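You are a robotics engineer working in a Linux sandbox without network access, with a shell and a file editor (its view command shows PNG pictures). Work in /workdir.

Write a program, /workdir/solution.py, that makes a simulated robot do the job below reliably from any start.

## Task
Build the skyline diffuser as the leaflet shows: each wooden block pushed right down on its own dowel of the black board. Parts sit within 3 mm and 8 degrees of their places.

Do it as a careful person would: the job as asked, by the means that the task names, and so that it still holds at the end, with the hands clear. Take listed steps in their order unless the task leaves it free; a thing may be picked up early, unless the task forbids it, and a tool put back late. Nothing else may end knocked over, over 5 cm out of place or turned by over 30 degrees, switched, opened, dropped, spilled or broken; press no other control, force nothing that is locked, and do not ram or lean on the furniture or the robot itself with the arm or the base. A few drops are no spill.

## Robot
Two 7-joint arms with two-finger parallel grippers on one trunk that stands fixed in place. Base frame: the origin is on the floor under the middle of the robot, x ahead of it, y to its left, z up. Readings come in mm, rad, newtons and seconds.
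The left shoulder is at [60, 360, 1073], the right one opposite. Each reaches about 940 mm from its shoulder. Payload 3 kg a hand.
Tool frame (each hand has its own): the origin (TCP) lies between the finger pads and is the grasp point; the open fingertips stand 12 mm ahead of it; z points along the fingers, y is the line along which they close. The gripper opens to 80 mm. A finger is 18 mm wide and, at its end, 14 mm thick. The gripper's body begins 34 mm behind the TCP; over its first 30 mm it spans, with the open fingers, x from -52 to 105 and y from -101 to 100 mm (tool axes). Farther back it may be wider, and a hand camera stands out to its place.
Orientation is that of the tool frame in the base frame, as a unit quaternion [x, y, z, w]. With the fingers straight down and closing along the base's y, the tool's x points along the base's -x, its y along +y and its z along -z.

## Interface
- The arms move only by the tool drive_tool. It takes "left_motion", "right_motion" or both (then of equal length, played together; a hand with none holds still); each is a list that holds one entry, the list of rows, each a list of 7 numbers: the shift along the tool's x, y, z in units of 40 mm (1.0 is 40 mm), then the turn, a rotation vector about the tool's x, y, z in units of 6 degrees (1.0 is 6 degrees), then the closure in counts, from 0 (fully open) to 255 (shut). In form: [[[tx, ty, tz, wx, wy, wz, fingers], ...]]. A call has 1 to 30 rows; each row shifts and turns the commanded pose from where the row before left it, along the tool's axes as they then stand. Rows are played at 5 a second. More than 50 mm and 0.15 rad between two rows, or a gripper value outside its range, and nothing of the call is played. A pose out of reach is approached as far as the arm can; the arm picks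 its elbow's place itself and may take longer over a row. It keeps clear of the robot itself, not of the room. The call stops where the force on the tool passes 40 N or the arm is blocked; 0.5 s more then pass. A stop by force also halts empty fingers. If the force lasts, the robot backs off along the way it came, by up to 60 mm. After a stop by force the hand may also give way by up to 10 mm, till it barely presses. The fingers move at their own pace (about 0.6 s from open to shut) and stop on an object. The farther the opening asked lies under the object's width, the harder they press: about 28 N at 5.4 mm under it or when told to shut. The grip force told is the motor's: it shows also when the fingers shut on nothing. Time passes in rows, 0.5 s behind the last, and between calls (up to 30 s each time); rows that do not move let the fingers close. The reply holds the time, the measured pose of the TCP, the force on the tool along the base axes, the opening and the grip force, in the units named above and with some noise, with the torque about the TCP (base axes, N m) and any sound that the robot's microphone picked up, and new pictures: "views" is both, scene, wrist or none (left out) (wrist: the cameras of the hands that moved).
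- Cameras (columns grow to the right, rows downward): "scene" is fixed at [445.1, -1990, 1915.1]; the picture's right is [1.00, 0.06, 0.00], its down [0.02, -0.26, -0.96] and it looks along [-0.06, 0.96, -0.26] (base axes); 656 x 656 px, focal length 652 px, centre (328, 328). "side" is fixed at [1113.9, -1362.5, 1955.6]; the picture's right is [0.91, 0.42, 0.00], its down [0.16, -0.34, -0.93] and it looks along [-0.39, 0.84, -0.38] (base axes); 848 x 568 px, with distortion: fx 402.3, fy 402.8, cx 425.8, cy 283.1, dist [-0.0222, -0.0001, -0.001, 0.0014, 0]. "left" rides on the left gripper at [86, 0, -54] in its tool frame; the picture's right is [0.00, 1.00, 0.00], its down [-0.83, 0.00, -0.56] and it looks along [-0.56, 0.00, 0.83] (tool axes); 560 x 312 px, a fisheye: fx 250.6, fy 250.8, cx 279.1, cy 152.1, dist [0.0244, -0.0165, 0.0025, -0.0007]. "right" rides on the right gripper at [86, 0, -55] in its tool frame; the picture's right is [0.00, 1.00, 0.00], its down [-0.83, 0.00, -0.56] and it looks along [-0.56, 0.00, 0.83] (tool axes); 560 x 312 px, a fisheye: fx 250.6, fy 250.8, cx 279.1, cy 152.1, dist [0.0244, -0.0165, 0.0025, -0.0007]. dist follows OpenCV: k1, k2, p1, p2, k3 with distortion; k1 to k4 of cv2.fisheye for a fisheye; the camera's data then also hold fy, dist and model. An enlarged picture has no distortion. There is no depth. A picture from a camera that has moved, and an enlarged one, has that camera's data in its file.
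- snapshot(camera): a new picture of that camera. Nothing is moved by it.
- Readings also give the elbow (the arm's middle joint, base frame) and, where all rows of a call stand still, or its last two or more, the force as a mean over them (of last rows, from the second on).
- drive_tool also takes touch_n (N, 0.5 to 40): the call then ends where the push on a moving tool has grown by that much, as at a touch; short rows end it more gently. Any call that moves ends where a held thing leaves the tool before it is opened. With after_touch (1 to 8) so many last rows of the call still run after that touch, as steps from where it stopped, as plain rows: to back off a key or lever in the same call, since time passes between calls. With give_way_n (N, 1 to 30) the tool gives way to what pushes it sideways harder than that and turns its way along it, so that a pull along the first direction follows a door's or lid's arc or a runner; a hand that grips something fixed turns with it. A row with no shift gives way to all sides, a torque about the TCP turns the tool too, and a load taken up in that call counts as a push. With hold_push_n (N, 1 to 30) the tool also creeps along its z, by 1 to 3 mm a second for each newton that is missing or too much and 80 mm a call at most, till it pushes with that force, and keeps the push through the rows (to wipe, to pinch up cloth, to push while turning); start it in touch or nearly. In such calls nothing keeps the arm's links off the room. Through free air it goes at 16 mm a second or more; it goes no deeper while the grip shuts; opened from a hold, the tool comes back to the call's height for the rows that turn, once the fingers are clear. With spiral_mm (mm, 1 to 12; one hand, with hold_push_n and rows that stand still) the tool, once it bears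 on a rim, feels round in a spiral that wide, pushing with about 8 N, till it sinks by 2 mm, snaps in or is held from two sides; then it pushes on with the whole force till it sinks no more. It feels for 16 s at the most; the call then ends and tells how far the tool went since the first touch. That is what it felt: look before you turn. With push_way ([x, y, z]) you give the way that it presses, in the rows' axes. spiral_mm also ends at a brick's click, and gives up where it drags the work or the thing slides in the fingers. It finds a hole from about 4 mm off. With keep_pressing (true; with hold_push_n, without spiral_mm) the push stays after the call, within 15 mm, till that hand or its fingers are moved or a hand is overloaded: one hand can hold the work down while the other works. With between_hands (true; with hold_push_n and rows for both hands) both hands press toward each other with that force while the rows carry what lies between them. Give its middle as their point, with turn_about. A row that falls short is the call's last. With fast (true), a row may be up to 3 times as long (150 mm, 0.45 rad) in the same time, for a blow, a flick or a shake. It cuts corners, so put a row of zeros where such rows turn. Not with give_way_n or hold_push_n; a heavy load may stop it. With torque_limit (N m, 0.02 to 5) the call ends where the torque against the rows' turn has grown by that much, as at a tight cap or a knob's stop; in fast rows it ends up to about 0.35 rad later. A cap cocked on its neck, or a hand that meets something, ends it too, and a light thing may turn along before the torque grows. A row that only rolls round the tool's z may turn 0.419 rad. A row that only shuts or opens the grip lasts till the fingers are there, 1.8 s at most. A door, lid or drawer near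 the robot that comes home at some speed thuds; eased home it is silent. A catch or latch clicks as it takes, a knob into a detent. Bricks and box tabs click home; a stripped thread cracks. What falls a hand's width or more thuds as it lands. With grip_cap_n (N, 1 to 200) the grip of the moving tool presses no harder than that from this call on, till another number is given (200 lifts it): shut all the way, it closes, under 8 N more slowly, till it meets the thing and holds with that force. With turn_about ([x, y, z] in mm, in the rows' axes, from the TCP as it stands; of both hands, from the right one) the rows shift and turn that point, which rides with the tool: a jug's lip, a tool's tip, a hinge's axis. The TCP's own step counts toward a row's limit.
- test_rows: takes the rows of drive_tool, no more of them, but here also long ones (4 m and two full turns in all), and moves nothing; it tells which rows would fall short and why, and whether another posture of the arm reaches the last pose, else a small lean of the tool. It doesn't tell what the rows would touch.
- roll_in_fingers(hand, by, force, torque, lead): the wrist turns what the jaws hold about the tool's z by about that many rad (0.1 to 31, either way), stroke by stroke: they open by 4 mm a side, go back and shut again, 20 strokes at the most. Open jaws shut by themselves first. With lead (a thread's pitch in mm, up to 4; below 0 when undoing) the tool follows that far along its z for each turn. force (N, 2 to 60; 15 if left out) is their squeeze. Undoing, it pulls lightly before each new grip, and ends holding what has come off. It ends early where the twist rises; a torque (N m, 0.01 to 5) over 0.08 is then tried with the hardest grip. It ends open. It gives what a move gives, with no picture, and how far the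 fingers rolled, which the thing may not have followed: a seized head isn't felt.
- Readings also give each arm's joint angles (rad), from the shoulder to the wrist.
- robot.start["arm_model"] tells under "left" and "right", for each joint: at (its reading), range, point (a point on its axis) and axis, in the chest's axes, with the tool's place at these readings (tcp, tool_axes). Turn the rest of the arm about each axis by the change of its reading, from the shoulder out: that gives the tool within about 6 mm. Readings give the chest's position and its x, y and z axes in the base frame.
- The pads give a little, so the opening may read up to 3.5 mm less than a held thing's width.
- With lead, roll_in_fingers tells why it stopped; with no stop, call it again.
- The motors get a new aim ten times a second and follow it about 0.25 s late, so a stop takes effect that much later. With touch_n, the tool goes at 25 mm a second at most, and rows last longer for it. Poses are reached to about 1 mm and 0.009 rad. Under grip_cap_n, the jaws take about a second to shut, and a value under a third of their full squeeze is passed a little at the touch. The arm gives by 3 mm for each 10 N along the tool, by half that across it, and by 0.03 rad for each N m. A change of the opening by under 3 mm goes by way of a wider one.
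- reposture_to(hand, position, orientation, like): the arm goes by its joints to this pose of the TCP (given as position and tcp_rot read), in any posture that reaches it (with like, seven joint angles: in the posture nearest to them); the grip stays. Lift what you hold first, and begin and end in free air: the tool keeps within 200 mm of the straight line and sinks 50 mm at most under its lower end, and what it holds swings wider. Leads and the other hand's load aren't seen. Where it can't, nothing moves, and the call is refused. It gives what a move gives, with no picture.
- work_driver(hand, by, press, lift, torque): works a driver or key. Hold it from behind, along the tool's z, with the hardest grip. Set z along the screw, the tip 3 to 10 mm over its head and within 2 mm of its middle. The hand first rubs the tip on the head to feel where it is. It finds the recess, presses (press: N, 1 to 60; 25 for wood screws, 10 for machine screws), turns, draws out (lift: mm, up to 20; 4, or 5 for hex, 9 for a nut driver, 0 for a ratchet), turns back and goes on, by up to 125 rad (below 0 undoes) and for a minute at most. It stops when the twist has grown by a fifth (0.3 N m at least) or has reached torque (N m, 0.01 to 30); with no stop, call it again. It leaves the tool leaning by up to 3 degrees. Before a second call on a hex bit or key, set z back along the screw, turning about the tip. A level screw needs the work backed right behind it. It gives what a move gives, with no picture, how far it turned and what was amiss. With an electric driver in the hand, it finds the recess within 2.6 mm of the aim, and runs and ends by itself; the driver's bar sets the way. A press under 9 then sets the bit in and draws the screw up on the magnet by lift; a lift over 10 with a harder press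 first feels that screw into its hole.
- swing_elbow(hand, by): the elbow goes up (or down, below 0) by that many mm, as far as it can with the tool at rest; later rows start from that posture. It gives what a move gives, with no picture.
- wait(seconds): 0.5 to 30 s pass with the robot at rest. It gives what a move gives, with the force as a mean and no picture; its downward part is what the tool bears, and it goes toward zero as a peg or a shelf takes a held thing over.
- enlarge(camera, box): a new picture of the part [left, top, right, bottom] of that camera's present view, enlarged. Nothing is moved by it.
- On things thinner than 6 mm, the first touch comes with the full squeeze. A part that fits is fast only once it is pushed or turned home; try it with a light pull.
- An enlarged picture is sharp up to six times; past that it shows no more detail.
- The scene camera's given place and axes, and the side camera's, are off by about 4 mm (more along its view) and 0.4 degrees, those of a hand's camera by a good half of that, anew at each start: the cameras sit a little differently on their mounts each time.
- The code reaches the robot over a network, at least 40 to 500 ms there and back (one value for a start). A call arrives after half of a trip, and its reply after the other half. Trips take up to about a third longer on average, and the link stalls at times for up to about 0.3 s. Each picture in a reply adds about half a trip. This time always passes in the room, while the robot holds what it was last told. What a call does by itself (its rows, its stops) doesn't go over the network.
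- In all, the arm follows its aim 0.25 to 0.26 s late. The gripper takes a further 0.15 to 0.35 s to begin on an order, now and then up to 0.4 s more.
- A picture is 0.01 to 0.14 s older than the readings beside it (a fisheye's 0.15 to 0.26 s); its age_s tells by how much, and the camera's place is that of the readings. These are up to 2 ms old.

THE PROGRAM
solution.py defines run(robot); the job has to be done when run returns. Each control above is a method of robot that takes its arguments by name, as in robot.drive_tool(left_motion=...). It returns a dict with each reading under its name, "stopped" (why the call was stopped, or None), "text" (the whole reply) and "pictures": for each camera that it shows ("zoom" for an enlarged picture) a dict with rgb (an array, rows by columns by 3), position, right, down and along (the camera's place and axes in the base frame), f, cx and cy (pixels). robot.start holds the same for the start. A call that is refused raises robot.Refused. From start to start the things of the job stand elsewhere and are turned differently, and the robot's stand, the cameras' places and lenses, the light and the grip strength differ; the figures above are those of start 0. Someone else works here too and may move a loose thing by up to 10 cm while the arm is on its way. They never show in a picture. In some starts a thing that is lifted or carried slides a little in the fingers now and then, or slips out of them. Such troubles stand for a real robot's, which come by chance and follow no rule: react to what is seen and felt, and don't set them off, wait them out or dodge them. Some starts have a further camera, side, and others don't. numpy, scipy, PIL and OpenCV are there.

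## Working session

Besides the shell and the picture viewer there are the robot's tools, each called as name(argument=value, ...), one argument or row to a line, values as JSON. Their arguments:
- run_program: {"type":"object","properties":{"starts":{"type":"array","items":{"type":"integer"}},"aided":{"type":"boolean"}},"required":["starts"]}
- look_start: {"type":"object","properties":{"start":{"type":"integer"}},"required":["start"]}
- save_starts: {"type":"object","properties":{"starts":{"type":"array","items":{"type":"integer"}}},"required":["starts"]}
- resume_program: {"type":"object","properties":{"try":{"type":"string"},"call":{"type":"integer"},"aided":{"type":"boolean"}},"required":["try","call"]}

Start 0 reads:
t: 0.0
left_position: [521.9, 243.9, 1016.4]
left_tcp_rot: [0.0, 1.0, 0.0, 0.0]
left_force: [-0.6, 0.5, -0.5]
left_torque: [0.03, -0.01, -0.01]
left_grip_width: 80.0
left_gripper_force: 0.2
left_joint angles: [0.141, -0.145, 0.103, 2.386, 0.019, 0.901, 0.23]
left_elbow: [94.8, 346.9, 1397.9]
right_position: [440.9, -744.2, 994.9]
right_tcp_rot: [0.0, 1.0, 0.0, 0.0]
right_force: [-0.9, 0.0, 0.6]
right_torque: [-0.01, -0.03, -0.01]
right_grip_width: 80.1
right_gripper_force: 0.0
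right_joint angles: [-0.792, 0.07, 0.005, 2.19, 0.0, 0.881, -0.789]
right_elbow: [133.3, -433.5, 1381.9]
chest position: [-0.0, 0.1, 1073.0]
chest axes: [[1.0, -0.0004, 0.0], [0.0004, 1.0, 0.0], [0.0, 0.0, 1.0]]
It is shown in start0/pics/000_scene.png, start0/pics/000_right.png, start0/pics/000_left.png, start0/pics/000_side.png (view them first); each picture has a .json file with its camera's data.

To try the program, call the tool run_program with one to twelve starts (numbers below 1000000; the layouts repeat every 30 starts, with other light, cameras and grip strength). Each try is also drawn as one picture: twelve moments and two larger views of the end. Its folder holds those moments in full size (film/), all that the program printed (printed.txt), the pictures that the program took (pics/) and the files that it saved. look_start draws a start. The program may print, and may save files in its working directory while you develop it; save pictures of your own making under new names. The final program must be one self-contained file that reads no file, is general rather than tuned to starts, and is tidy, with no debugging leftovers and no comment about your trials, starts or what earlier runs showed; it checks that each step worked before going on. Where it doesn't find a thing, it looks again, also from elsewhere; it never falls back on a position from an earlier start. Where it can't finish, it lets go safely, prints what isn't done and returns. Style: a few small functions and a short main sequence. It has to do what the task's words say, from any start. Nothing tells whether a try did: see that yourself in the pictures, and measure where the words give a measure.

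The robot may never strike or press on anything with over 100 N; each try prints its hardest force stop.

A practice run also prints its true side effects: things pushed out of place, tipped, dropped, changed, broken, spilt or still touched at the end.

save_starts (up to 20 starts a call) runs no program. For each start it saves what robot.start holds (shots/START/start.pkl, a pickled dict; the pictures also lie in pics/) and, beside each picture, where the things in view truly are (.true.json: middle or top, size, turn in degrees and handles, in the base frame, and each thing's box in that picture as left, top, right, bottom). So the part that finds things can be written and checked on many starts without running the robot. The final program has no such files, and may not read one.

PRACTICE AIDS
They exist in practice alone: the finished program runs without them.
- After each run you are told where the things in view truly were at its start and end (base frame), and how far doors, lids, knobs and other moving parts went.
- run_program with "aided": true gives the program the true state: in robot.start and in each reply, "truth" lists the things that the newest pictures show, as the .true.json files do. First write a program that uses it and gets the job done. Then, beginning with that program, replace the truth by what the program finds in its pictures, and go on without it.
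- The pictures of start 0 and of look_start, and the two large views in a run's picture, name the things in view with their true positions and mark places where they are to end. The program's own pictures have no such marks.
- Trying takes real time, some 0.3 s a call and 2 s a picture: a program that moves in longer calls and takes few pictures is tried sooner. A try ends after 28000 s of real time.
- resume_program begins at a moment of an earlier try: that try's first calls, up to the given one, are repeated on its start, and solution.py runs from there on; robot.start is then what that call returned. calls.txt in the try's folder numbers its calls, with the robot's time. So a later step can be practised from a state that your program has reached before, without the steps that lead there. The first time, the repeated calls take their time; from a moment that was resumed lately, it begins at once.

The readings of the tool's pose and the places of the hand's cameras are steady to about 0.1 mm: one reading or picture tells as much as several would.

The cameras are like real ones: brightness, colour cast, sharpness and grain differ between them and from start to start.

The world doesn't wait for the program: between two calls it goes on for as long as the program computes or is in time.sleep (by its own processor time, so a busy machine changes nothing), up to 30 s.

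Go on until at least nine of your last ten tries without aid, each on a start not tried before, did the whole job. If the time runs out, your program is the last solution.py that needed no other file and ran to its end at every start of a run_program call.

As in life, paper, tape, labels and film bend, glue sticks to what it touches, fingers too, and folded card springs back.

```bash
cd /workdir; ls -laR . | head -50; cat start0/pics/*.json; nproc; free -g; python3 -c "import cv2, scipy, numpy; print(cv2.__version__, scipy.__version__, numpy.__version__)"; python3 --version
```

```text
.:
total 16
drwxr-xr-x  4 agent agent 4096 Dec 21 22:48 .
drwxr-xr-x 22 root  root  4096 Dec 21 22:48 ..
drwxr-xr-x  2 agent agent 4096 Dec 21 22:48 pics
drwxr-xr-x  3 agent agent 4096 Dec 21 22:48 start0

./pics:
total 8
drwxr-xr-x 2 agent agent 4096 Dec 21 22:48 .
drwxr-xr-x 4 agent agent 4096 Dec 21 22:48 ..

./start0:
total 12
drwxr-xr-x 3 agent agent 4096 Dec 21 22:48 .
drwxr-xr-x 4 agent agent 4096 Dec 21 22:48 ..
drwxr-xr-x 2 agent agent 4096 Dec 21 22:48 pics

./start0/pics:
total 1644
drwxr-xr-x 2 agent agent   4096 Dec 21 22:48 .
drwxr-xr-x 3 agent agent   4096 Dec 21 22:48 ..
-rw-r--r-- 1 agent agent    271 Jan  1  1970 000_left.json
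-rw-r--r-- 1 agent agent 236437 Jan  1  1970 000_left.png
-rw-r--r-- 1 agent agent    270 Jan  1  1970 000_right.json
-rw-r--r-- 1 agent agent 237029 Jan  1  1970 000_right.png
-rw-r--r-- 1 agent agent    197 Jan  1  1970 000_scene.json
-rw-r--r-- 1 agent agent 549227 Jan  1  1970 000_scene.png
-rw-r--r-- 1 agent agent    277 Jan  1  1970 000_side.json
-rw-r--r-- 1 agent agent 629783 Jan  1  1970 000_side.png
{"position": [436.9, 244.0, 1071.5], "right": [0.0007, 1.0, -0.0008], "down": [0.8263, -0.0001, 0.5632], "along": [0.5632, -0.001, -0.8263], "f": 250.6, "cx": 279.1, "cy": 152.1, "fy": 250.8, "dist": [0.0244, -0.0165, 0.0025, -0.0007], "model": "fisheye", "age_s": 0.182}{"position": [355.1, -744.0, 1049.4], "right": [0.0001, 1.0, -0.0005], "down": [0.8264, 0.0001, 0.563], "along": [0.563, -0.0004, -0.8264], "f": 250.6, "cx": 279.1, "cy": 152.1, "fy": 250.8, "dist": [0.0244, -0.0165, 0.0025, -0.0007], "model": "fisheye", "age_s": 0.168}{"position": [445.1, -1990.0, 1915.1], "right": [0.9983, 0.0586, 0.0], "down": [0.0154, -0.2627, -0.9648], "along": [-0.0566, 0.9631, -0.2631], "f": 651.9, "cx": 328.0, "cy": 328.0, "age_s": 0.092}{"position": [1113.9, -1362.5, 1955.6], "right": [0.9078, 0.4195, 0.0], "down": [0.1581, -0.3422, -0.9262], "along": [-0.3885, 0.8408, -0.3769], "f": 402.3, "cx": 425.8, "cy": 283.1, "fy": 402.8, "dist": [-0.0222, -0.0001, -0.001, 0.0014, 0], "model": "radial", "age_s": 0.074}2
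               total        used        free      shared  buff/cache   available
Mem:               3           0           3           0           0           3
Swap:              0           0           0
4.12.0 1.16.1 2.3.5
Python 3.13.15
```

View /workdir/start0/pics/000_scene.png

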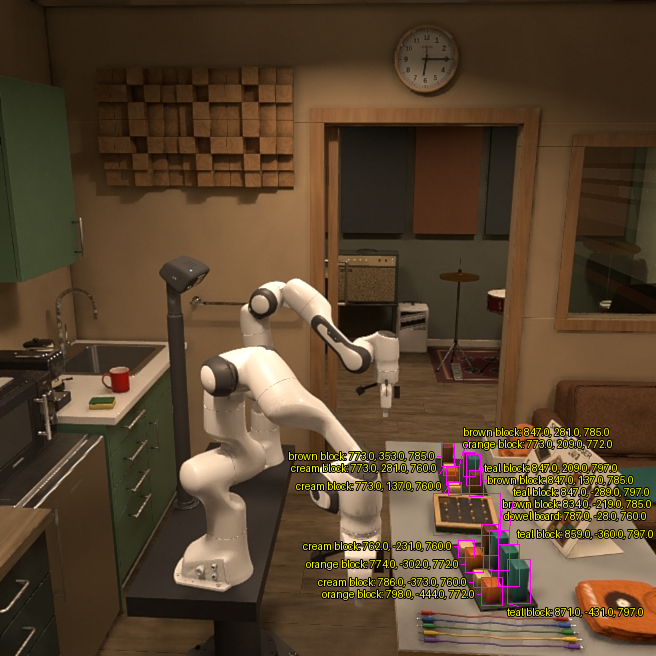

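View /workdir/start0/pics/000_right.png

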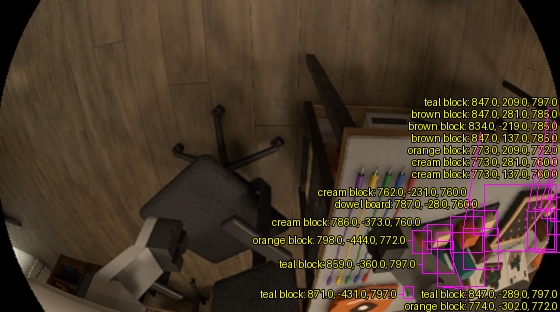

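View /workdir/start0/pics/000_left.png

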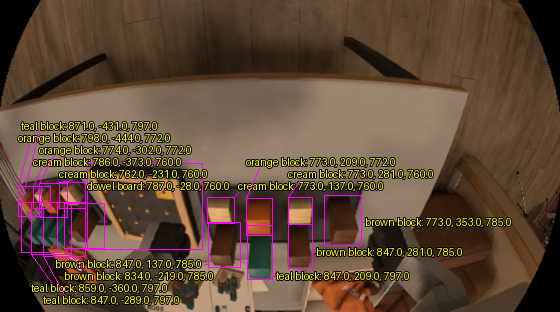

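View /workdir/start0/pics/000_side.png

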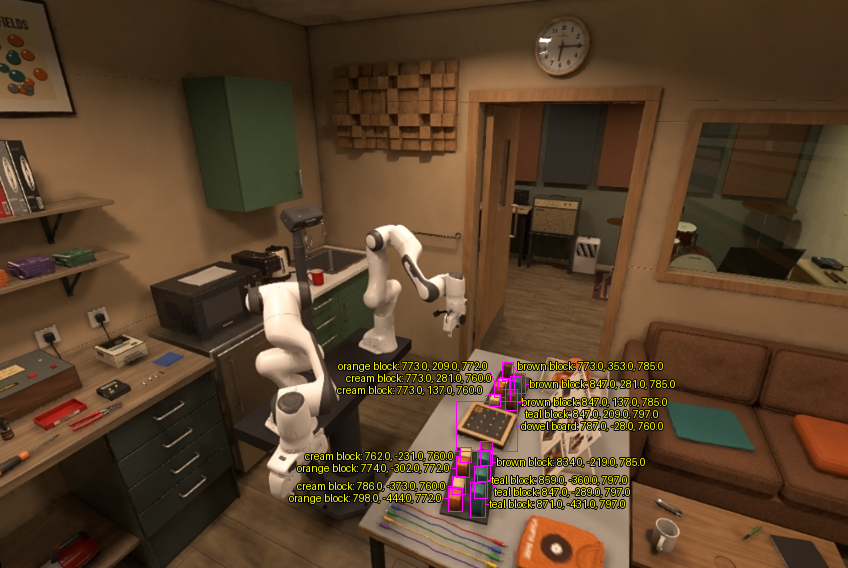

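save_starts(
  starts=[0,1,2,3,4,5,6,7,8,9,10,11,12,13,14,15,16,17,18,19],
)

```text
shots/0: start.pkl, pics/000_scene.true.json, pics/000_right.true.json, pics/000_left.true.json, pics/000_side.true.json
shots/1: start.pkl, pics/000_scene.true.json, pics/000_right.true.json, pics/000_left.true.json, pics/000_side.true.json
shots/2: start.pkl, pics/000_scene.true.json, pics/000_right.true.json, pics/000_left.true.json, pics/000_side.true.json
shots/3: start.pkl, pics/000_scene.true.json, pics/000_right.true.json, pics/000_left.true.json, pics/000_side.true.json
shots/4: start.pkl, pics/000_scene.true.json, pics/000_right.true.json, pics/000_left.true.json, pics/000_side.true.json
shots/5: start.pkl, pics/000_scene.true.json, pics/000_right.true.json, pics/000_left.true.json, pics/000_side.true.json
shots/6: start.pkl, pics/000_scene.true.json, pics/000_right.true.json, pics/000_left.true.json, pics/000_side.true.json
shots/7: start.pkl, pics/000_scene.true.json, pics/000_right.true.json, pics/000_left.true.json, pics/000_side.true.json
shots/8: start.pkl, pics/000_scene.true.json, pics/000_right.true.json, pics/000_left.true.json, pics/000_side.true.json
shots/9: start.pkl, pics/000_scene.true.json, pics/000_right.true.json, pics/000_left.true.json, pics/000_side.true.json
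shots/10: start.pkl, pics/000_scene.true.json, pics/000_right.true.json, pics/000_left.true.json, pics/000_side.true.json
shots/11: start.pkl, pics/000_scene.true.json, pics/000_right.true.json, pics/000_left.true.json, pics/000_side.true.json
shots/12: start.pkl, pics/000_scene.true.json, pics/000_right.true.json, pics/000_left.true.json, pics/000_side.true.json
shots/13: start.pkl, pics/000_scene.true.json, pics/000_right.true.json, pics/000_left.true.json, pics/000_side.true.json
shots/14: start.pkl, pics/000_scene.true.json, pics/000_right.true.json, pics/000_left.true.json, pics/000_side.true.json
shots/15: start.pkl, pics/000_scene.true.json, pics/000_right.true.json, pics/000_left.true.json, pics/000_side.true.json
shots/16: start.pkl, pics/000_scene.true.json, pics/000_right.true.json, pics/000_left.true.json, pics/000_side.true.json
shots/17: start.pkl, pics/000_scene.true.json, pics/000_right.true.json, pics/000_left.true.json, pics/000_side.true.json
shots/18: start.pkl, pics/000_scene.true.json, pics/000_right.true.json, pics/000_left.true.json, pics/000_side.true.json
shots/19: start.pkl, pics/000_scene.true.json, pics/000_right.true.json, pics/000_left.true.json, pics/000_side.true.json
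```

look_start(
  start=1,
)

```text
t: 0.0
left_position: [586.3, 251.8, 1007.8]
left_tcp_rot: [0.0, 1.0, 0.0, 0.0]
left_force: [-0.6, -0.5, 0.3]
left_torque: [-0.03, 0.0, 0.03]
left_grip_width: 79.8
left_gripper_force: 0.1
left_joint angles: [0.115, 0.042, 0.089, 2.19, -0.005, 0.909, 0.206]
left_elbow: [156.9, 343.4, 1384.2]
right_position: [373.3, -639.6, 1018.4]
right_tcp_rot: [0.0, 1.0, 0.0, 0.0]
right_force: [-0.1, -0.6, -0.2]
right_torque: [0.01, 0.0, -0.01]
right_grip_width: 80.0
right_gripper_force: 0.0
right_joint angles: [-0.738, -0.318, 0.009, 2.559, 0.003, 0.902, -0.733]
right_elbow: [44.8, -346.3, 1400.0]
chest position: [0.2, -0.2, 1073.1]
chest axes: [[1.0, 0.0, 0.0], [0.0, 1.0, 0.0], [0.0, 0.0, 1.0]]
pictures: runs/002_start1/pics/000_scene.png, runs/002_start1/pics/000_right.png, runs/002_start1/pics/000_left.png, runs/002_start1/pics/000_side.png
```

save_starts(
  starts=[20,21,22,23,24,25,26,27,28,29],
)

```text
shots/20: start.pkl, pics/000_scene.true.json, pics/000_right.true.json, pics/000_left.true.json, pics/000_side.true.json
shots/21: start.pkl, pics/000_scene.true.json, pics/000_right.true.json, pics/000_left.true.json, pics/000_side.true.json
shots/22: start.pkl, pics/000_scene.true.json, pics/000_right.true.json, pics/000_left.true.json, pics/000_side.true.json
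shots/23: start.pkl, pics/000_scene.true.json, pics/000_right.true.json, pics/000_left.true.json, pics/000_side.true.json
shots/24: start.pkl, pics/000_scene.true.json, pics/000_right.true.json, pics/000_left.true.json, pics/000_side.true.json
shots/25: start.pkl, pics/000_scene.true.json, pics/000_right.true.json, pics/000_left.true.json, pics/000_side.true.json
shots/26: start.pkl, pics/000_scene.true.json, pics/000_right.true.json, pics/000_left.true.json, pics/000_side.true.json
shots/27: start.pkl, pics/000_scene.true.json, pics/000_right.true.json, pics/000_left.true.json, pics/000_side.true.json
shots/28: start.pkl, pics/000_scene.true.json, pics/000_right.true.json, pics/000_left.true.json, pics/000_side.true.json
shots/29: start.pkl, pics/000_scene.true.json, pics/000_right.true.json, pics/000_left.true.json, pics/000_side.true.json
```

```bash
cd /workdir; ls shots/0 shots/0/pics; cat shots/0/pics/000_scene.true.json; echo; python3 -c "
import pickle
d=pickle.load(open('shots/0/start.pkl','rb'))
for k,v in d.items():
    if k=='pictures':
        for c,p in v.items(): print(c,{a:(b if a!='rgb' else b.shape) for a,b in p.items()})
    else: print(k,repr(v))
"
```

```text
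shots/0:
pics
start.pkl

shots/0/pics:
000_left.json
000_left.png
000_left.true.json
000_right.json
000_right.png
000_right.true.json
000_scene.json
000_scene.png
000_scene.true.json
000_side.json
000_side.png
000_side.true.json
{"time_s": 0.0, "things": [{"name": "dowel board", "centre": [787.0, -28.0, 760.0], "size": [200.0, 200.0, 41.0], "yaw": -93.0, "tilt": 0, "foot_top_z": [740.0, 781.0], "box": [433, 493, 500, 535]}, {"name": "cream block", "centre": [773.0, 137.0, 760.0], "size": [40.0, 40.0, 30.0], "yaw": -90.0, "tilt": 0, "foot_top_z": [745.0, 775.0], "box": [448, 482, 461, 495]}, {"name": "cream block", "centre": [762.0, -231.0, 760.0], "size": [40.0, 40.0, 30.0], "yaw": -80.0, "tilt": 0, "foot_top_z": [745.0, 775.0], "box": [458, 540, 474, 557]}, {"name": "cream block", "centre": [773.0, 281.0, 760.0], "size": [40.0, 40.0, 30.0], "yaw": -90.0, "tilt": 0, "foot_top_z": [745.0, 775.0], "box": [443, 463, 455, 475]}, {"name": "cream block", "centre": [786.0, -373.0, 760.0], "size": [40.0, 40.0, 30.0], "yaw": -80.0, "tilt": 0, "foot_top_z": [745.0, 775.0], "box": [473, 569, 491, 587]}, {"name": "orange block", "centre": [774.0, -302.0, 772.0], "size": [40.0, 40.0, 55.0], "yaw": -80.0, "tilt": 0, "foot_top_z": [745.0, 800.0], "box": [465, 547, 483, 572]}, {"name": "orange block", "centre": [773.0, 209.0, 772.0], "size": [40.0, 40.0, 55.0], "yaw": -90.0, "tilt": 0, "foot_top_z": [745.0, 800.0], "box": [446, 466, 459, 485]}, {"name": "orange block", "centre": [798.0, -444.0, 772.0], "size": [40.0, 40.0, 55.0], "yaw": -80.0, "tilt": 0, "foot_top_z": [745.0, 800.0], "box": [481, 577, 502, 605]}, {"name": "brown block", "centre": [773.0, 353.0, 785.0], "size": [40.0, 40.0, 80.0], "yaw": -90.0, "tilt": 0, "foot_top_z": [745.0, 825.0], "box": [441, 443, 454, 466]}, {"name":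 "brown block", "centre": [847.0, 137.0, 785.0], "size": [40.0, 40.0, 80.0], "yaw": -90.0, "tilt": 0, "foot_top_z": [745.0, 825.0], "box": [469, 470, 483, 496]}, {"name": "brown block", "centre": [834.0, -219.0, 785.0], "size": [40.0, 40.0, 80.0], "yaw": -80.0, "tilt": 0, "foot_top_z": [745.0, 825.0], "box": [481, 524, 498, 555]}, {"name": "brown block", "centre": [847.0, 281.0, 785.0], "size": [40.0, 40.0, 80.0], "yaw": -90.0, "tilt": 0, "foot_top_z": [745.0, 825.0], "box": [463, 452, 475, 476]}, {"name": "teal block", "centre": [859.0, -360.0, 797.0], "size": [40.0, 40.0, 105.0], "yaw": -80.0, "tilt": 0, "foot_top_z": [745.0, 850.0], "box": [498, 544, 519, 586]}, {"name": "teal block", "centre": [847.0, -289.0, 797.0], "size": [40.0, 40.0, 105.0], "yaw": -80.0, "tilt": 0, "foot_top_z": [745.0, 850.0], "box": [489, 530, 509, 570]}, {"name": "teal block", "centre": [847.0, 209.0, 797.0], "size": [40.0, 40.0, 105.0], "yaw": -90.0, "tilt": 0, "foot_top_z": [745.0, 850.0], "box": [466, 454, 480, 485]}, {"name": "teal block", "centre": [871.0, -431.0, 797.0], "size": [40.0, 40.0, 105.0], "yaw": -80.0, "tilt": 0, "foot_top_z": [745.0, 850.0], "box": [507, 559, 530, 603]}]}
stopped None
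text 't: 0.0\nleft_position: [521.9, 243.9, 1016.4]\nleft_tcp_rot: [0.0, 1.0, 0.0, 0.0]\nleft_force: [-0.6, 0.5, -0.5]\nleft_torque: [0.03, -0.01, -0.01]\nleft_grip_width: 80.0\nleft_gripper_force: 0.2\nleft_joint angles: [0.141, -0.145, 0.103, 2.386, 0.019, 0.901, 0.23]\nleft_elbow: [94.8, 346.9, 1397.9]\nright_position: [440.9, -744.2, 994.9]\nright_tcp_rot: [0.0, 1.0, 0.0, 0.0]\nright_force: [-0.9, 0.0, 0.6]\nright_torque: [-0.01, -0.03, -0.01]\nright_grip_width: 80.1\nright_gripper_force: 0.0\nright_joint angles: [-0.792, 0.07, 0.005, 2.19, 0.0, 0.881, -0.789]\nright_elbow: [133.3, -433.5, 1381.9]\nchest position: [-0.0, 0.1, 1073.0]\nchest axes: [[1.0, -0.0004, 0.0], [0.0004, 1.0, 0.0], [0.0, 0.0, 1.0]]'
t 0.0
left_position [521.9, 243.9, 1016.4]
left_tcp_rot [0.0, 1.0, 0.0, 0.0]
left_force [-0.6, 0.5, -0.5]
left_torque [0.03, -0.01, -0.01]
left_grip_width 80.0
left_gripper_force 0.2
left_joint angles [0.141, -0.145, 0.103, 2.386, 0.019, 0.901, 0.23]
left_elbow [94.8, 346.9, 1397.9]
right_position [440.9, -744.2, 994.9]
right_tcp_rot [0.0, 1.0, 0.0, 0.0]
right_force [-0.9, 0.0, 0.6]
right_torque [-0.01, -0.03, -0.01]
right_grip_width 80.1
right_gripper_force 0.0
right_joint angles [-0.792, 0.07, 0.005, 2.19, 0.0, 0.881, -0.789]
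right_elbow [133.3, -433.5, 1381.9]
chest position [-0.0, 0.1, 1073.0]
chest axes [[1.0, -0.0004, 0.0], [0.0004, 1.0, 0.0], [0.0, 0.0, 1.0]]
scene {'position': array([  445.1, -1990. ,  1915.1]), 'right': array([0.9983, 0.0586, 0.    ]), 'down': array([ 0.0154, -0.2627, -0.9648]), 'along': array([-0.0566,  0.9631, -0.2631]), 'f': 651.9, 'cx': 328.0, 'cy': 328.0, 'age_s': 0.092, 'rgb': (656, 656, 3)}
right {'position': array([ 355.1, -744. , 1049.4]), 'right': array([ 1.e-04,  1.e+00, -5.e-04]), 'down': array([8.264e-01, 1.000e-04, 5.630e-01]), 'along': array([ 5.630e-01, -4.000e-04, -8.264e-01]), 'f': 250.6, 'cx': 279.1, 'cy': 152.1, 'fy': 250.8, 'dist': array([ 0.0244, -0.0165,  0.0025, -0.0007]), 'model': 'fisheye', 'age_s': 0.168, 'rgb': (312, 560, 3)}
left {'position': array([ 436.9,  244. , 1071.5]), 'right': array([ 7.e-04,  1.e+00, -8.e-04]), 'down': array([ 8.263e-01, -1.000e-04,  5.632e-01]), 'along': array([ 0.5632, -0.001 , -0.8263]), 'f': 250.6, 'cx': 279.1, 'cy': 152.1, 'fy': 250.8, 'dist': array([ 0.0244, -0.0165,  0.0025, -0.0007]), 'model': 'fisheye', 'age_s': 0.182, 'rgb': (312, 560, 3)}
side {'position': array([ 1113.9, -1362.5,  1955.6]), 'right': array([0.9078, 0.4195, 0.    ]), 'down': array([ 0.1581, -0.3422, -0.9262]), 'along': array([-0.3885,  0.8408, -0.3769]), 'f': 402.3, 'cx': 425.8, 'cy': 283.1, 'fy': 402.8, 'dist': array([-0.0222, -0.0001, -0.001 ,  0.0014,  0.    ]), 'model': 'radial', 'age_s': 0.074, 'rgb': (568, 848, 3)}
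arm_model {'left': {'at': [0.14102, -0.14504, 0.10332, 2.38604, 0.01902, 0.89972, 0.23108], 'range': [[-2.86234, 2.86234], [-1.72788, 1.72788], [-2.86234, 2.86234], [0.10472, 3.03687], [-2.86234, 2.86234], [-0.57596, 3.12414], [-3.64774, 2.07694]], 'point': [[60.0, 360.0, 0.0], [60.0, 360.0, 0.0], [14.8, 366.4, 312.7], [94.0, 346.6, 324.5], [436.3, 264.3, 150.4], [436.3, 264.3, 150.4], [521.9, 244.1, 43.4]], 'axis': [[0.0, 0.0, -1.0], [0.1405, 0.9901, 0.0], [0.143, -0.0203, -0.9895], [0.2408, 0.9705, 0.0149], [-0.7623, 0.1796, 0.6218], [0.2293, 0.9734, 0.0], [0.0, 0.0, 1.0]], 'slides': [False, False, False, False, False, False, False], 'tcp': [521.9, 244.1, -56.6], 'tool_axes': [[-1.0, 0.0003, 0.0], [0.0003, 1.0, 0.0], [0.0, 0.0, -1.0]]}, 'right': {'at': [-0.7929, 0.06999, 0.00454, 2.19039, -0.00035, 0.88122, -0.78819], 'range': [[-2.86234, 2.86234], [-1.72788, 1.72788], [-2.86234, 2.86234], [0.10472, 3.03687], [-2.86234, 2.86234], [-0.57596, 3.12414], [-3.64774, 2.07694]], 'point': [[60.0, -360.0, 0.0], [60.0, -360.0, 0.0], [75.5, -375.7, 315.2], [133.5, -434.1, 309.5], [379.4, -681.4, 128.8], [379.4, -681.4, 128.8], [441.5, -743.8, 21.8]], 'axis': [[0.0, 0.0, 1.0], [0.7124, 0.7017, 0.0], [0.0491, -0.0498, 0.9976], [0.7093, 0.7049, 0.0003], [0.544, -0.5471, -0.6363], [0.7091, 0.7051, 0.0], [0.0, 0.0, -1.0]], 'slides': [False, False, False, False, False, False, False], 'tcp': [441.4, -743.8, -78.2], 'tool_axes': [[-1.0, 0.0, 0.0], [0.0, 1.0, 0.0], [0.0, 0.0, -1.0]]}}
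```

View /workdir/runs/002_start1/pics/000_scene.png

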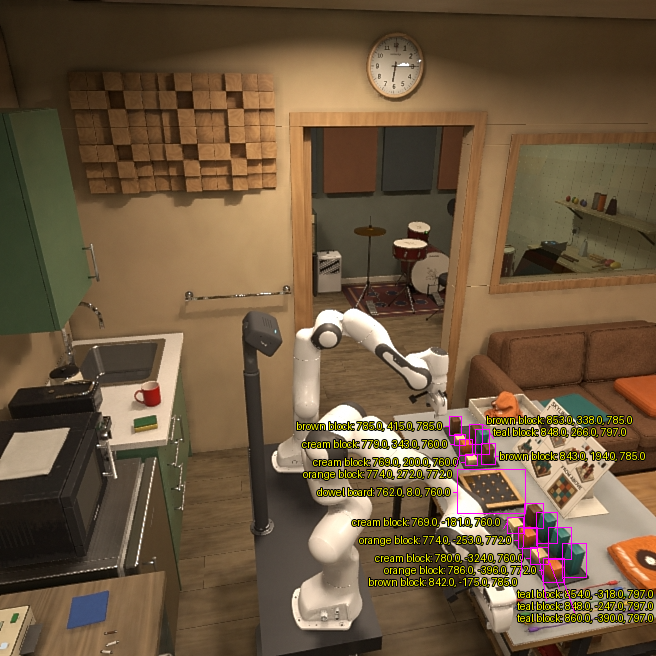

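```bash
cd /workdir; mkdir -p tmp; cat > tmp/summ.py <<'E'
import pickle, json, numpy as np
for s in range(30):
    d=pickle.load(open(f'shots/{s}/start.pkl','rb'))
    th={}
    for c in d['pictures']:
        t=json.load(open(f'shots/{s}/pics/000_{c}.true.json'))
        for x in t['things']: th[(x['name'],tuple(x['centre']))]=x
    b=[x for x in th.values() if 'board' in x['name']]
    bl=[x for x in th.values() if 'block' in x['name']]
    oth=[x['name'] for x in th.values() if 'block' not in x['name'] and 'board' not in x['name']]
    L=np.array([x['centre'] for x in bl if x['centre'][1]>b[0]['centre'][1]]);R=np.array([x['centre'] for x in bl if x['centre'][1]<b[0]['centre'][1]])
    print(s,list(d['pictures']),b[0]['centre'],b[0]['yaw'],b[0]['size'],len(L),len(R),'L',L[:,0].min(),L[:,0].max(),L[:,1].min(),L[:,1].max(),'R',R[:,0].min(),R[:,0].max(),R[:,1].min(),R[:,1].max(),sorted(set(x['yaw'] for x in bl)),oth, ''.join(x['name'][0] for x in bl), d['left_position'],d['right_position'],d['chest position'])
E
python3 tmp/summ.py
python3 -c "
from PIL import Image
a=Image.open('shots/0/pics/000_left.png').resize((1680,936),Image.LANCZOS); a.save('tmp/a.png')
a=Image.open('shots/1/pics/000_scene.png').crop((420,370,656,656)).resize((944,1144),Image.LANCZOS); a.save('tmp/b.png')
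"
```

```text
0 ['scene', 'right', 'left', 'side'] [787.0, -28.0, 760.0] -93.0 [200.0, 200.0, 41.0] 7 8 L 773.0 847.0 137.0 353.0 R 762.0 871.0 -444.0 -219.0 [-90.0, -80.0] [] ccccooobbbbtttt [521.9, 243.9, 1016.4] [440.9, -744.2, 994.9] [-0.0, 0.1, 1073.0]
1 ['scene', 'right', 'left', 'side'] [762.0, 8.0, 760.0] -92.0 [200.0, 200.0, 41.0] 7 8 L 769.0 853.0 194.0 415.0 R 769.0 860.0 -396.0 -175.0 [-94.0, -85.0] [] ccccooobbbbtttt [586.3, 251.8, 1007.8] [373.3, -639.6, 1018.4] [0.2, -0.2, 1073.1]
2 ['scene', 'right', 'left', 'side'] [769.0, 58.0, 760.0] -96.0 [200.0, 200.0, 41.0] 7 8 L 771.0 852.0 237.0 456.0 R 773.0 847.0 -333.0 -117.0 [-93.0, -90.0] [] ccccooobbbbtttt [608.4, 307.5, 1033.2] [532.0, -174.9, 1062.2] [-0.0, -0.1, 1073.0]
3 ['scene', 'right', 'left', 'side'] [814.0, 9.0, 760.0] -83.0 [200.0, 200.0, 41.0] 7 8 L 773.0 850.0 188.0 406.0 R 773.0 847.0 -383.0 -167.0 [-91.0, -90.0] [] ccccooobbbbtttt [522.3, 274.0, 988.8] [510.9, -228.7, 1032.3] [-0.1, -0.0, 1073.0]
4 ['scene', 'right', 'left', 'side'] [819.0, -5.0, 760.0] -88.0 [200.0, 200.0, 41.0] 7 8 L 669.0 847.0 187.0 360.0 R 770.0 848.0 -401.0 -183.0 [-90.0, -89.0, -44.0] [] ccccooobbbbtttt [574.5, 228.7, 1024.8] [634.0, -215.4, 1049.6] [0.1, 0.0, 1073.1]
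5 ['scene', 'right', 'left', 'side'] [805.0, 29.0, 760.0] -90.0 [200.0, 200.0, 41.0] 7 8 L 637.0 847.0 187.0 413.0 R 773.0 847.0 -383.0 -167.0 [-90.0, 8.0] [] ccccooobbbbtttt [475.1, 196.5, 1069.5] [374.1, -638.4, 1021.1] [0.0, -0.3, 1073.0]
6 ['scene', 'right', 'left', 'side'] [805.0, 79.0, 760.0] -90.0 [200.0, 200.0, 41.0] 7 8 L 773.0 847.0 237.0 453.0 R 773.0 847.0 -333.0 -117.0 [-90.0] [] ccccooobbbbtttt [493.6, 278.2, 1088.3] [528.5, -227.3, 1017.9] [-0.1, -0.1, 1072.9]
7 ['scene', 'right', 'left', 'side'] [763.0, 18.0, 760.0] -90.0 [200.0, 200.0, 41.0] 7 8 L 642.0 847.0 187.0 331.0 R 773.0 847.0 -383.0 -167.0 [-90.0, 138.0] [] ccccooobbbbtttt [539.8, 222.5, 1004.5] [626.6, -260.5, 1072.8] [0.1, 0.0, 1073.0]
8 ['scene', 'right', 'left', 'side'] [839.0, 4.0, 760.0] -5.0 [200.0, 200.0, 41.0] 7 8 L 665.0 847.0 207.0 408.0 R 773.0 847.0 -383.0 -167.0 [-90.0, -89.0, 173.0] [] ccccooobbbbtttt [570.0, 213.9, 1015.1] [636.4, -260.6, 1030.4] [-0.0, 0.1, 1073.0]
9 ['scene', 'right', 'left', 'side'] [791.0, -2.0, 760.0] -93.0 [200.0, 200.0, 41.0] 7 8 L 773.0 847.0 187.0 398.0 R 773.0 847.0 -383.0 -167.0 [-90.0, 163.0] [] ccccooobbbbtttt [548.5, 260.5, 1067.9] [645.0, -263.1, 1087.2] [0.2, 0.1, 1073.2]
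10 ['scene', 'right', 'left', 'side'] [821.0, 21.0, 760.0] -87.0 [200.0, 200.0, 41.0] 7 8 L 646.0 847.0 187.0 347.0 R 773.0 847.0 -383.0 -167.0 [-90.0, 96.0] [] ccccooobbbbtttt [603.4, 343.2, 1041.0] [517.7, -249.9, 1089.1] [0.2, -0.1, 1072.9]
11 ['scene', 'right', 'left', 'side'] [844.0, 8.0, 760.0] -87.0 [200.0, 200.0, 41.0] 7 8 L 773.0 847.0 187.0 403.0 R 768.0 852.0 -379.0 -160.0 [-90.0, -87.0] [] ccccooobbbbtttt [448.7, 736.5, 1000.5] [654.7, -202.1, 1021.1] [0.0, -0.1, 1072.9]
12 ['scene', 'right', 'left', 'side'] [806.0, 73.0, 760.0] -86.0 [200.0, 200.0, 41.0] 7 8 L 773.0 847.0 237.0 453.0 R 773.0 847.0 -333.0 -117.0 [-90.0, -40.0] [] ccccooobbbbtttt [500.7, 302.5, 1070.3] [389.9, -619.7, 1022.8] [0.0, -0.0, 1073.0]
13 ['scene', 'right', 'left', 'side'] [791.0, 53.0, 760.0] -93.0 [200.0, 200.0, 41.0] 7 8 L 654.0 854.0 252.0 410.0 R 774.0 855.0 -338.0 -120.0 [-93.0, -88.0, -54.0] [] ccccooobbbbtttt [491.1, 217.2, 1083.2] [578.2, -208.0, 1050.2] [0.3, -0.0, 1072.9]
14 ['scene', 'right', 'left', 'side'] [784.0, 15.0, 760.0] -84.0 [200.0, 200.0, 41.0] 7 8 L 772.0 849.0 201.0 417.0 R 769.0 858.0 -385.0 -164.0 [-89.0, -86.0, -12.0] [] ccccooobbbbtttt [513.7, 275.8, 1065.6] [375.3, -637.2, 1044.6] [0.0, 0.1, 1073.0]
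15 ['scene', 'right', 'left', 'side'] [781.0, 119.0, 760.0] -85.0 [200.0, 200.0, 41.0] 7 8 L 773.0 847.0 287.0 503.0 R 773.0 847.0 -283.0 -67.0 [-158.0, -90.0] [] ccccooobbbbtttt [559.7, 354.5, 1074.4] [574.3, -174.6, 1069.9] [-0.1, -0.0, 1073.1]
16 ['scene', 'right', 'left', 'side'] [802.0, 19.0, 760.0] -90.0 [200.0, 200.0, 41.0] 7 8 L 677.0 847.0 187.0 340.0 R 773.0 847.0 -383.0 -167.0 [-90.0, 89.0] [] ccccooobbbbtttt [604.6, 226.5, 1071.0] [463.2, -720.8, 989.7] [0.2, 0.0, 1073.0]
17 ['scene', 'right', 'left', 'side'] [818.0, 3.0, 760.0] -83.0 [200.0, 200.0, 41.0] 7 8 L 773.0 847.0 187.0 403.0 R 773.0 847.0 -383.0 -167.0 [-90.0] [] ccccooobbbbtttt [534.0, 238.0, 1017.7] [545.8, -265.0, 1084.4] [0.1, 0.1, 1073.0]
18 ['scene', 'right', 'left', 'side'] [833.0, 5.0, 760.0] -99.0 [200.0, 200.0, 41.0] 7 8 L 770.0 848.0 206.0 425.0 R 773.0 847.0 -383.0 -167.0 [-92.0, -90.0] [] ccccooobbbbtttt [595.4, 268.5, 1068.4] [545.3, -244.4, 986.6] [-0.2, 0.1, 1072.9]
19 ['scene', 'right', 'left', 'side'] [813.0, 105.0, 760.0] 9.0 [200.0, 200.0, 41.0] 7 8 L 773.0 847.0 287.0 503.0 R 773.0 847.0 -283.0 -67.0 [-90.0] [] ccccooobbbbtttt [526.0, 387.7, 1049.8] [530.1, -184.3, 1042.9] [0.0, 0.0, 1073.0]
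20 ['scene', 'right', 'left', 'side'] [816.0, 15.0, 760.0] -94.0 [200.0, 200.0, 41.0] 7 8 L 773.0 847.0 187.0 403.0 R 775.0 856.0 -384.0 -166.0 [-90.0, -88.0, -8.0] [] ccccooobbbbtttt [610.6, 273.8, 1085.0] [599.9, -232.7, 1076.1] [-0.0, -0.2, 1073.0]
21 ['scene', 'right', 'left', 'side'] [789.0, 53.0, 760.0] -174.0 [200.0, 200.0, 41.0] 7 8 L 647.0 847.0 237.0 458.0 R 773.0 847.0 -333.0 -117.0 [-178.0, -90.0, -59.0, 170.0] [] ccccooobbbbtttt [454.5, 288.4, 1079.9] [559.6, -180.4, 1061.3] [0.0, -0.1, 1073.2]
22 ['scene', 'right', 'left', 'side'] [794.0, 1.0, 760.0] -90.0 [200.0, 200.0, 41.0] 7 8 L 773.0 847.0 187.0 403.0 R 775.0 853.0 -393.0 -176.0 [-90.0, -89.0] [] ccccooobbbbtttt [641.3, 276.5, 1044.8] [370.2, -642.6, 1077.1] [-0.1, -0.2, 1073.0]
23 ['scene', 'right', 'left', 'side'] [772.0, -50.0, 760.0] -92.0 [200.0, 200.0, 41.0] 7 8 L 773.0 847.0 137.0 353.0 R 773.0 847.0 -433.0 -217.0 [-90.0] [] ccccooobbbbtttt [666.3, 196.2, 1038.3] [353.1, -660.4, 1019.8] [-0.1, -0.1, 1073.1]
24 ['scene', 'right', 'left', 'side'] [808.0, 0.0, 760.0] -94.0 [200.0, 200.0, 41.0] 7 8 L 758.0 836.0 180.0 399.0 R 773.0 847.0 -383.0 -167.0 [-93.0, -90.0, -86.0] [] ccccooobbbbtttt [654.3, 233.5, 1043.9] [633.0, -220.5, 1005.9] [-0.0, 0.0, 1073.1]
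25 ['scene', 'right', 'left', 'side'] [810.0, 114.0, 760.0] -87.0 [200.0, 200.0, 41.0] 7 8 L 642.0 847.0 287.0 512.0 R 773.0 847.0 -283.0 -67.0 [-90.0, -25.0] [] ccccooobbbbtttt [466.4, 346.7, 1032.7] [580.7, -143.9, 1090.1] [0.1, -0.2, 1073.0]
26 ['scene', 'right', 'left', 'side'] [823.0, 12.0, 760.0] -84.0 [200.0, 200.0, 41.0] 7 8 L 648.0 847.0 187.0 331.0 R 773.0 847.0 -383.0 -167.0 [-90.0, 144.0] [] ccccooobbbbtttt [510.2, 240.3, 1060.4] [372.3, -640.4, 1024.7] [-0.2, 0.0, 1073.0]
27 ['scene', 'right', 'left', 'side'] [774.0, 12.0, 760.0] -101.0 [200.0, 200.0, 41.0] 7 8 L 670.0 847.0 187.0 385.0 R 773.0 847.0 -383.0 -167.0 [-156.0, -90.0] [] ccccooobbbbtttt [448.7, 736.4, 999.0] [501.9, -160.0, 1047.8] [0.1, 0.0, 1073.1]
28 ['scene', 'right', 'left', 'side'] [808.0, 17.0, 760.0] -83.0 [200.0, 200.0, 41.0] 7 8 L 775.0 854.0 201.0 419.0 R 769.0 867.0 -388.0 -165.0 [-92.0, -83.0] [] ccccooobbbbtttt [479.1, 277.6, 1051.1] [568.7, -278.0, 996.1] [-0.0, 0.2, 1073.1]
29 ['scene', 'right', 'left', 'side'] [830.0, 29.0, 760.0] -90.0 [200.0, 200.0, 41.0] 7 8 L 674.0 847.0 187.0 356.0 R 773.0 847.0 -383.0 -167.0 [-141.0, -90.0, 176.0] [] ccccooobbbbtttt [597.7, 325.2, 1079.0] [496.8, -173.8, 1087.4] [-0.0, 0.0, 1073.0]
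```

View /workdir/tmp/a.png

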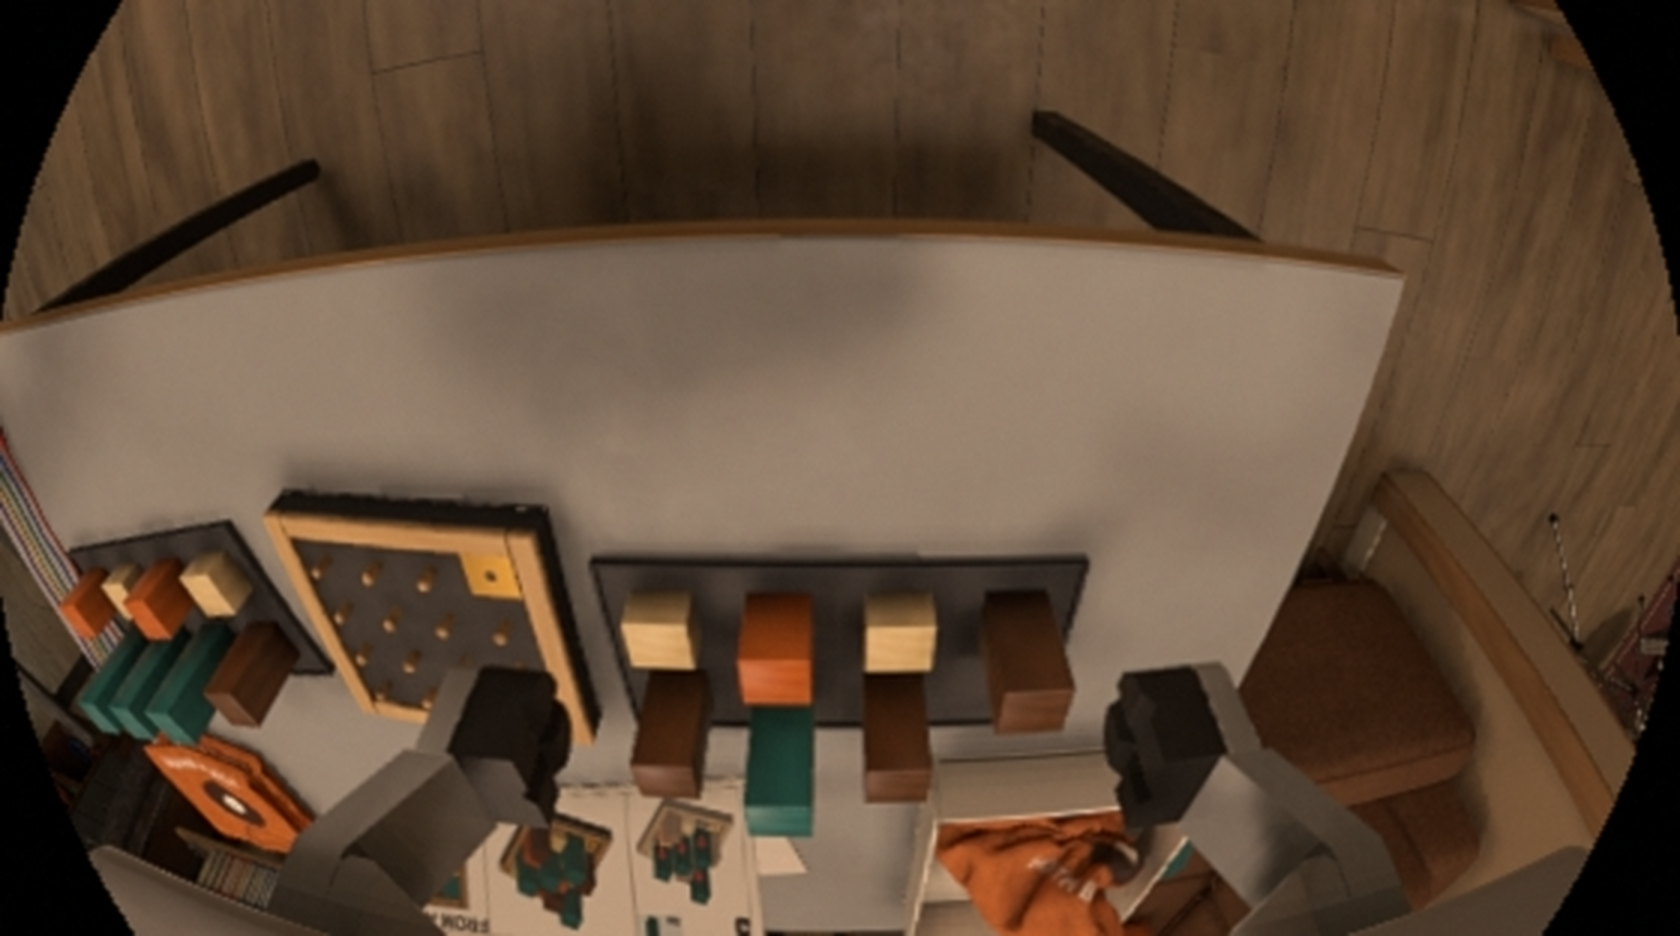

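View /workdir/tmp/b.png

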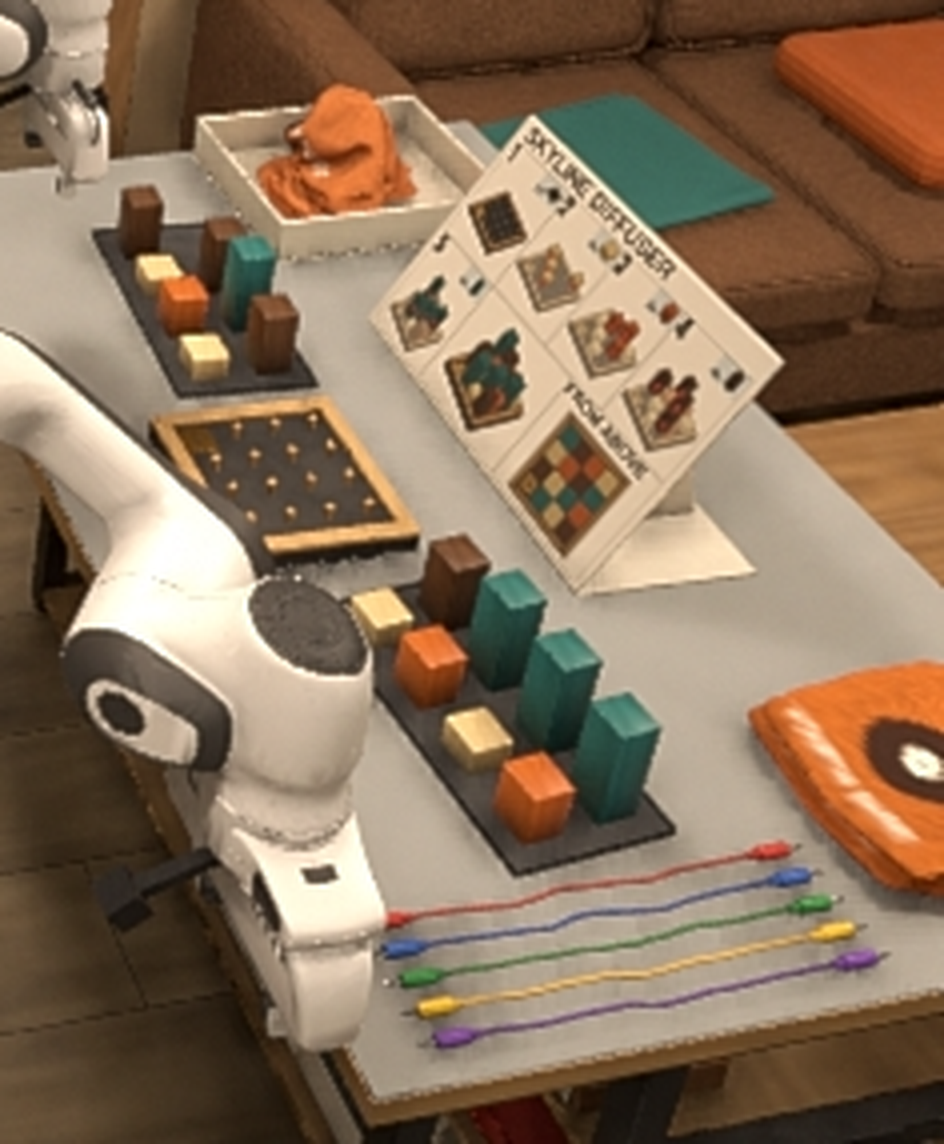

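```bash
cd /workdir; cat > tmp/mont.py <<'E'
import pickle, numpy as np, cv2
def proj(p,P):
    d=np.array(P)-p['position']; z=d@p['along']
    return p['cx']+p['f']*(d@p['right'])/z, p['cy']+p['f']*(d@p['down'])/z
for k in range(3):
    ims=[]
    for s in range(k*10,k*10+10):
        d=pickle.load(open(f'shots/{s}/start.pkl','rb'))
        p=d['pictures']['side']
        u,v=proj(p,[850,0,780]); 
        im=cv2.copyMakeBorder(p['rgb'],200,200,200,200,cv2.BORDER_CONSTANT)
        u=int(u)+200;v=int(v)+200
        c=cv2.resize(im[v-110:v+110,u-100:u+100],None,fx=2,fy=2,interpolation=cv2.INTER_CUBIC)
        cv2.putText(c,str(s),(5,25),0,0.9,(255,255,0),2)
        ims.append(c)
    cv2.imwrite(f'tmp/m{k}.png',np.vstack([np.hstack(ims[:5]),np.hstack(ims[5:])])[:,:,::-1])
E
python3 tmp/mont.py
cat > solution.py <<'E'
import numpy as np
def proj(p,P):
    d=np.array(P)-p['position']; z=d@p['along']
    return p['cx']+p['f']*(d@p['right'])/z, p['cy']+p['f']*(d@p['down'])/z
def run(robot):
    for c in ('scene','side'):
        if c not in robot.start['pictures']: continue
        p=robot.start['pictures'][c]
        u,v=proj(p,[1000,0,850])
        w=70 if c=='scene' else 55
        r=robot.enlarge(camera=c,box=[int(u-w),int(v-w),int(u+w),int(v+w)])
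        print(r['text'], {k:(v if k!='rgb' else v.shape) for k,v in r['pictures']['zoom'].items()})
    r=robot.enlarge(camera='left',box=[100,160,300,312])
    print(r['text'], {k:(v if k!='rgb' else v.shape) for k,v in r['pictures']['zoom'].items()})
E
```

```text
(no output)
```

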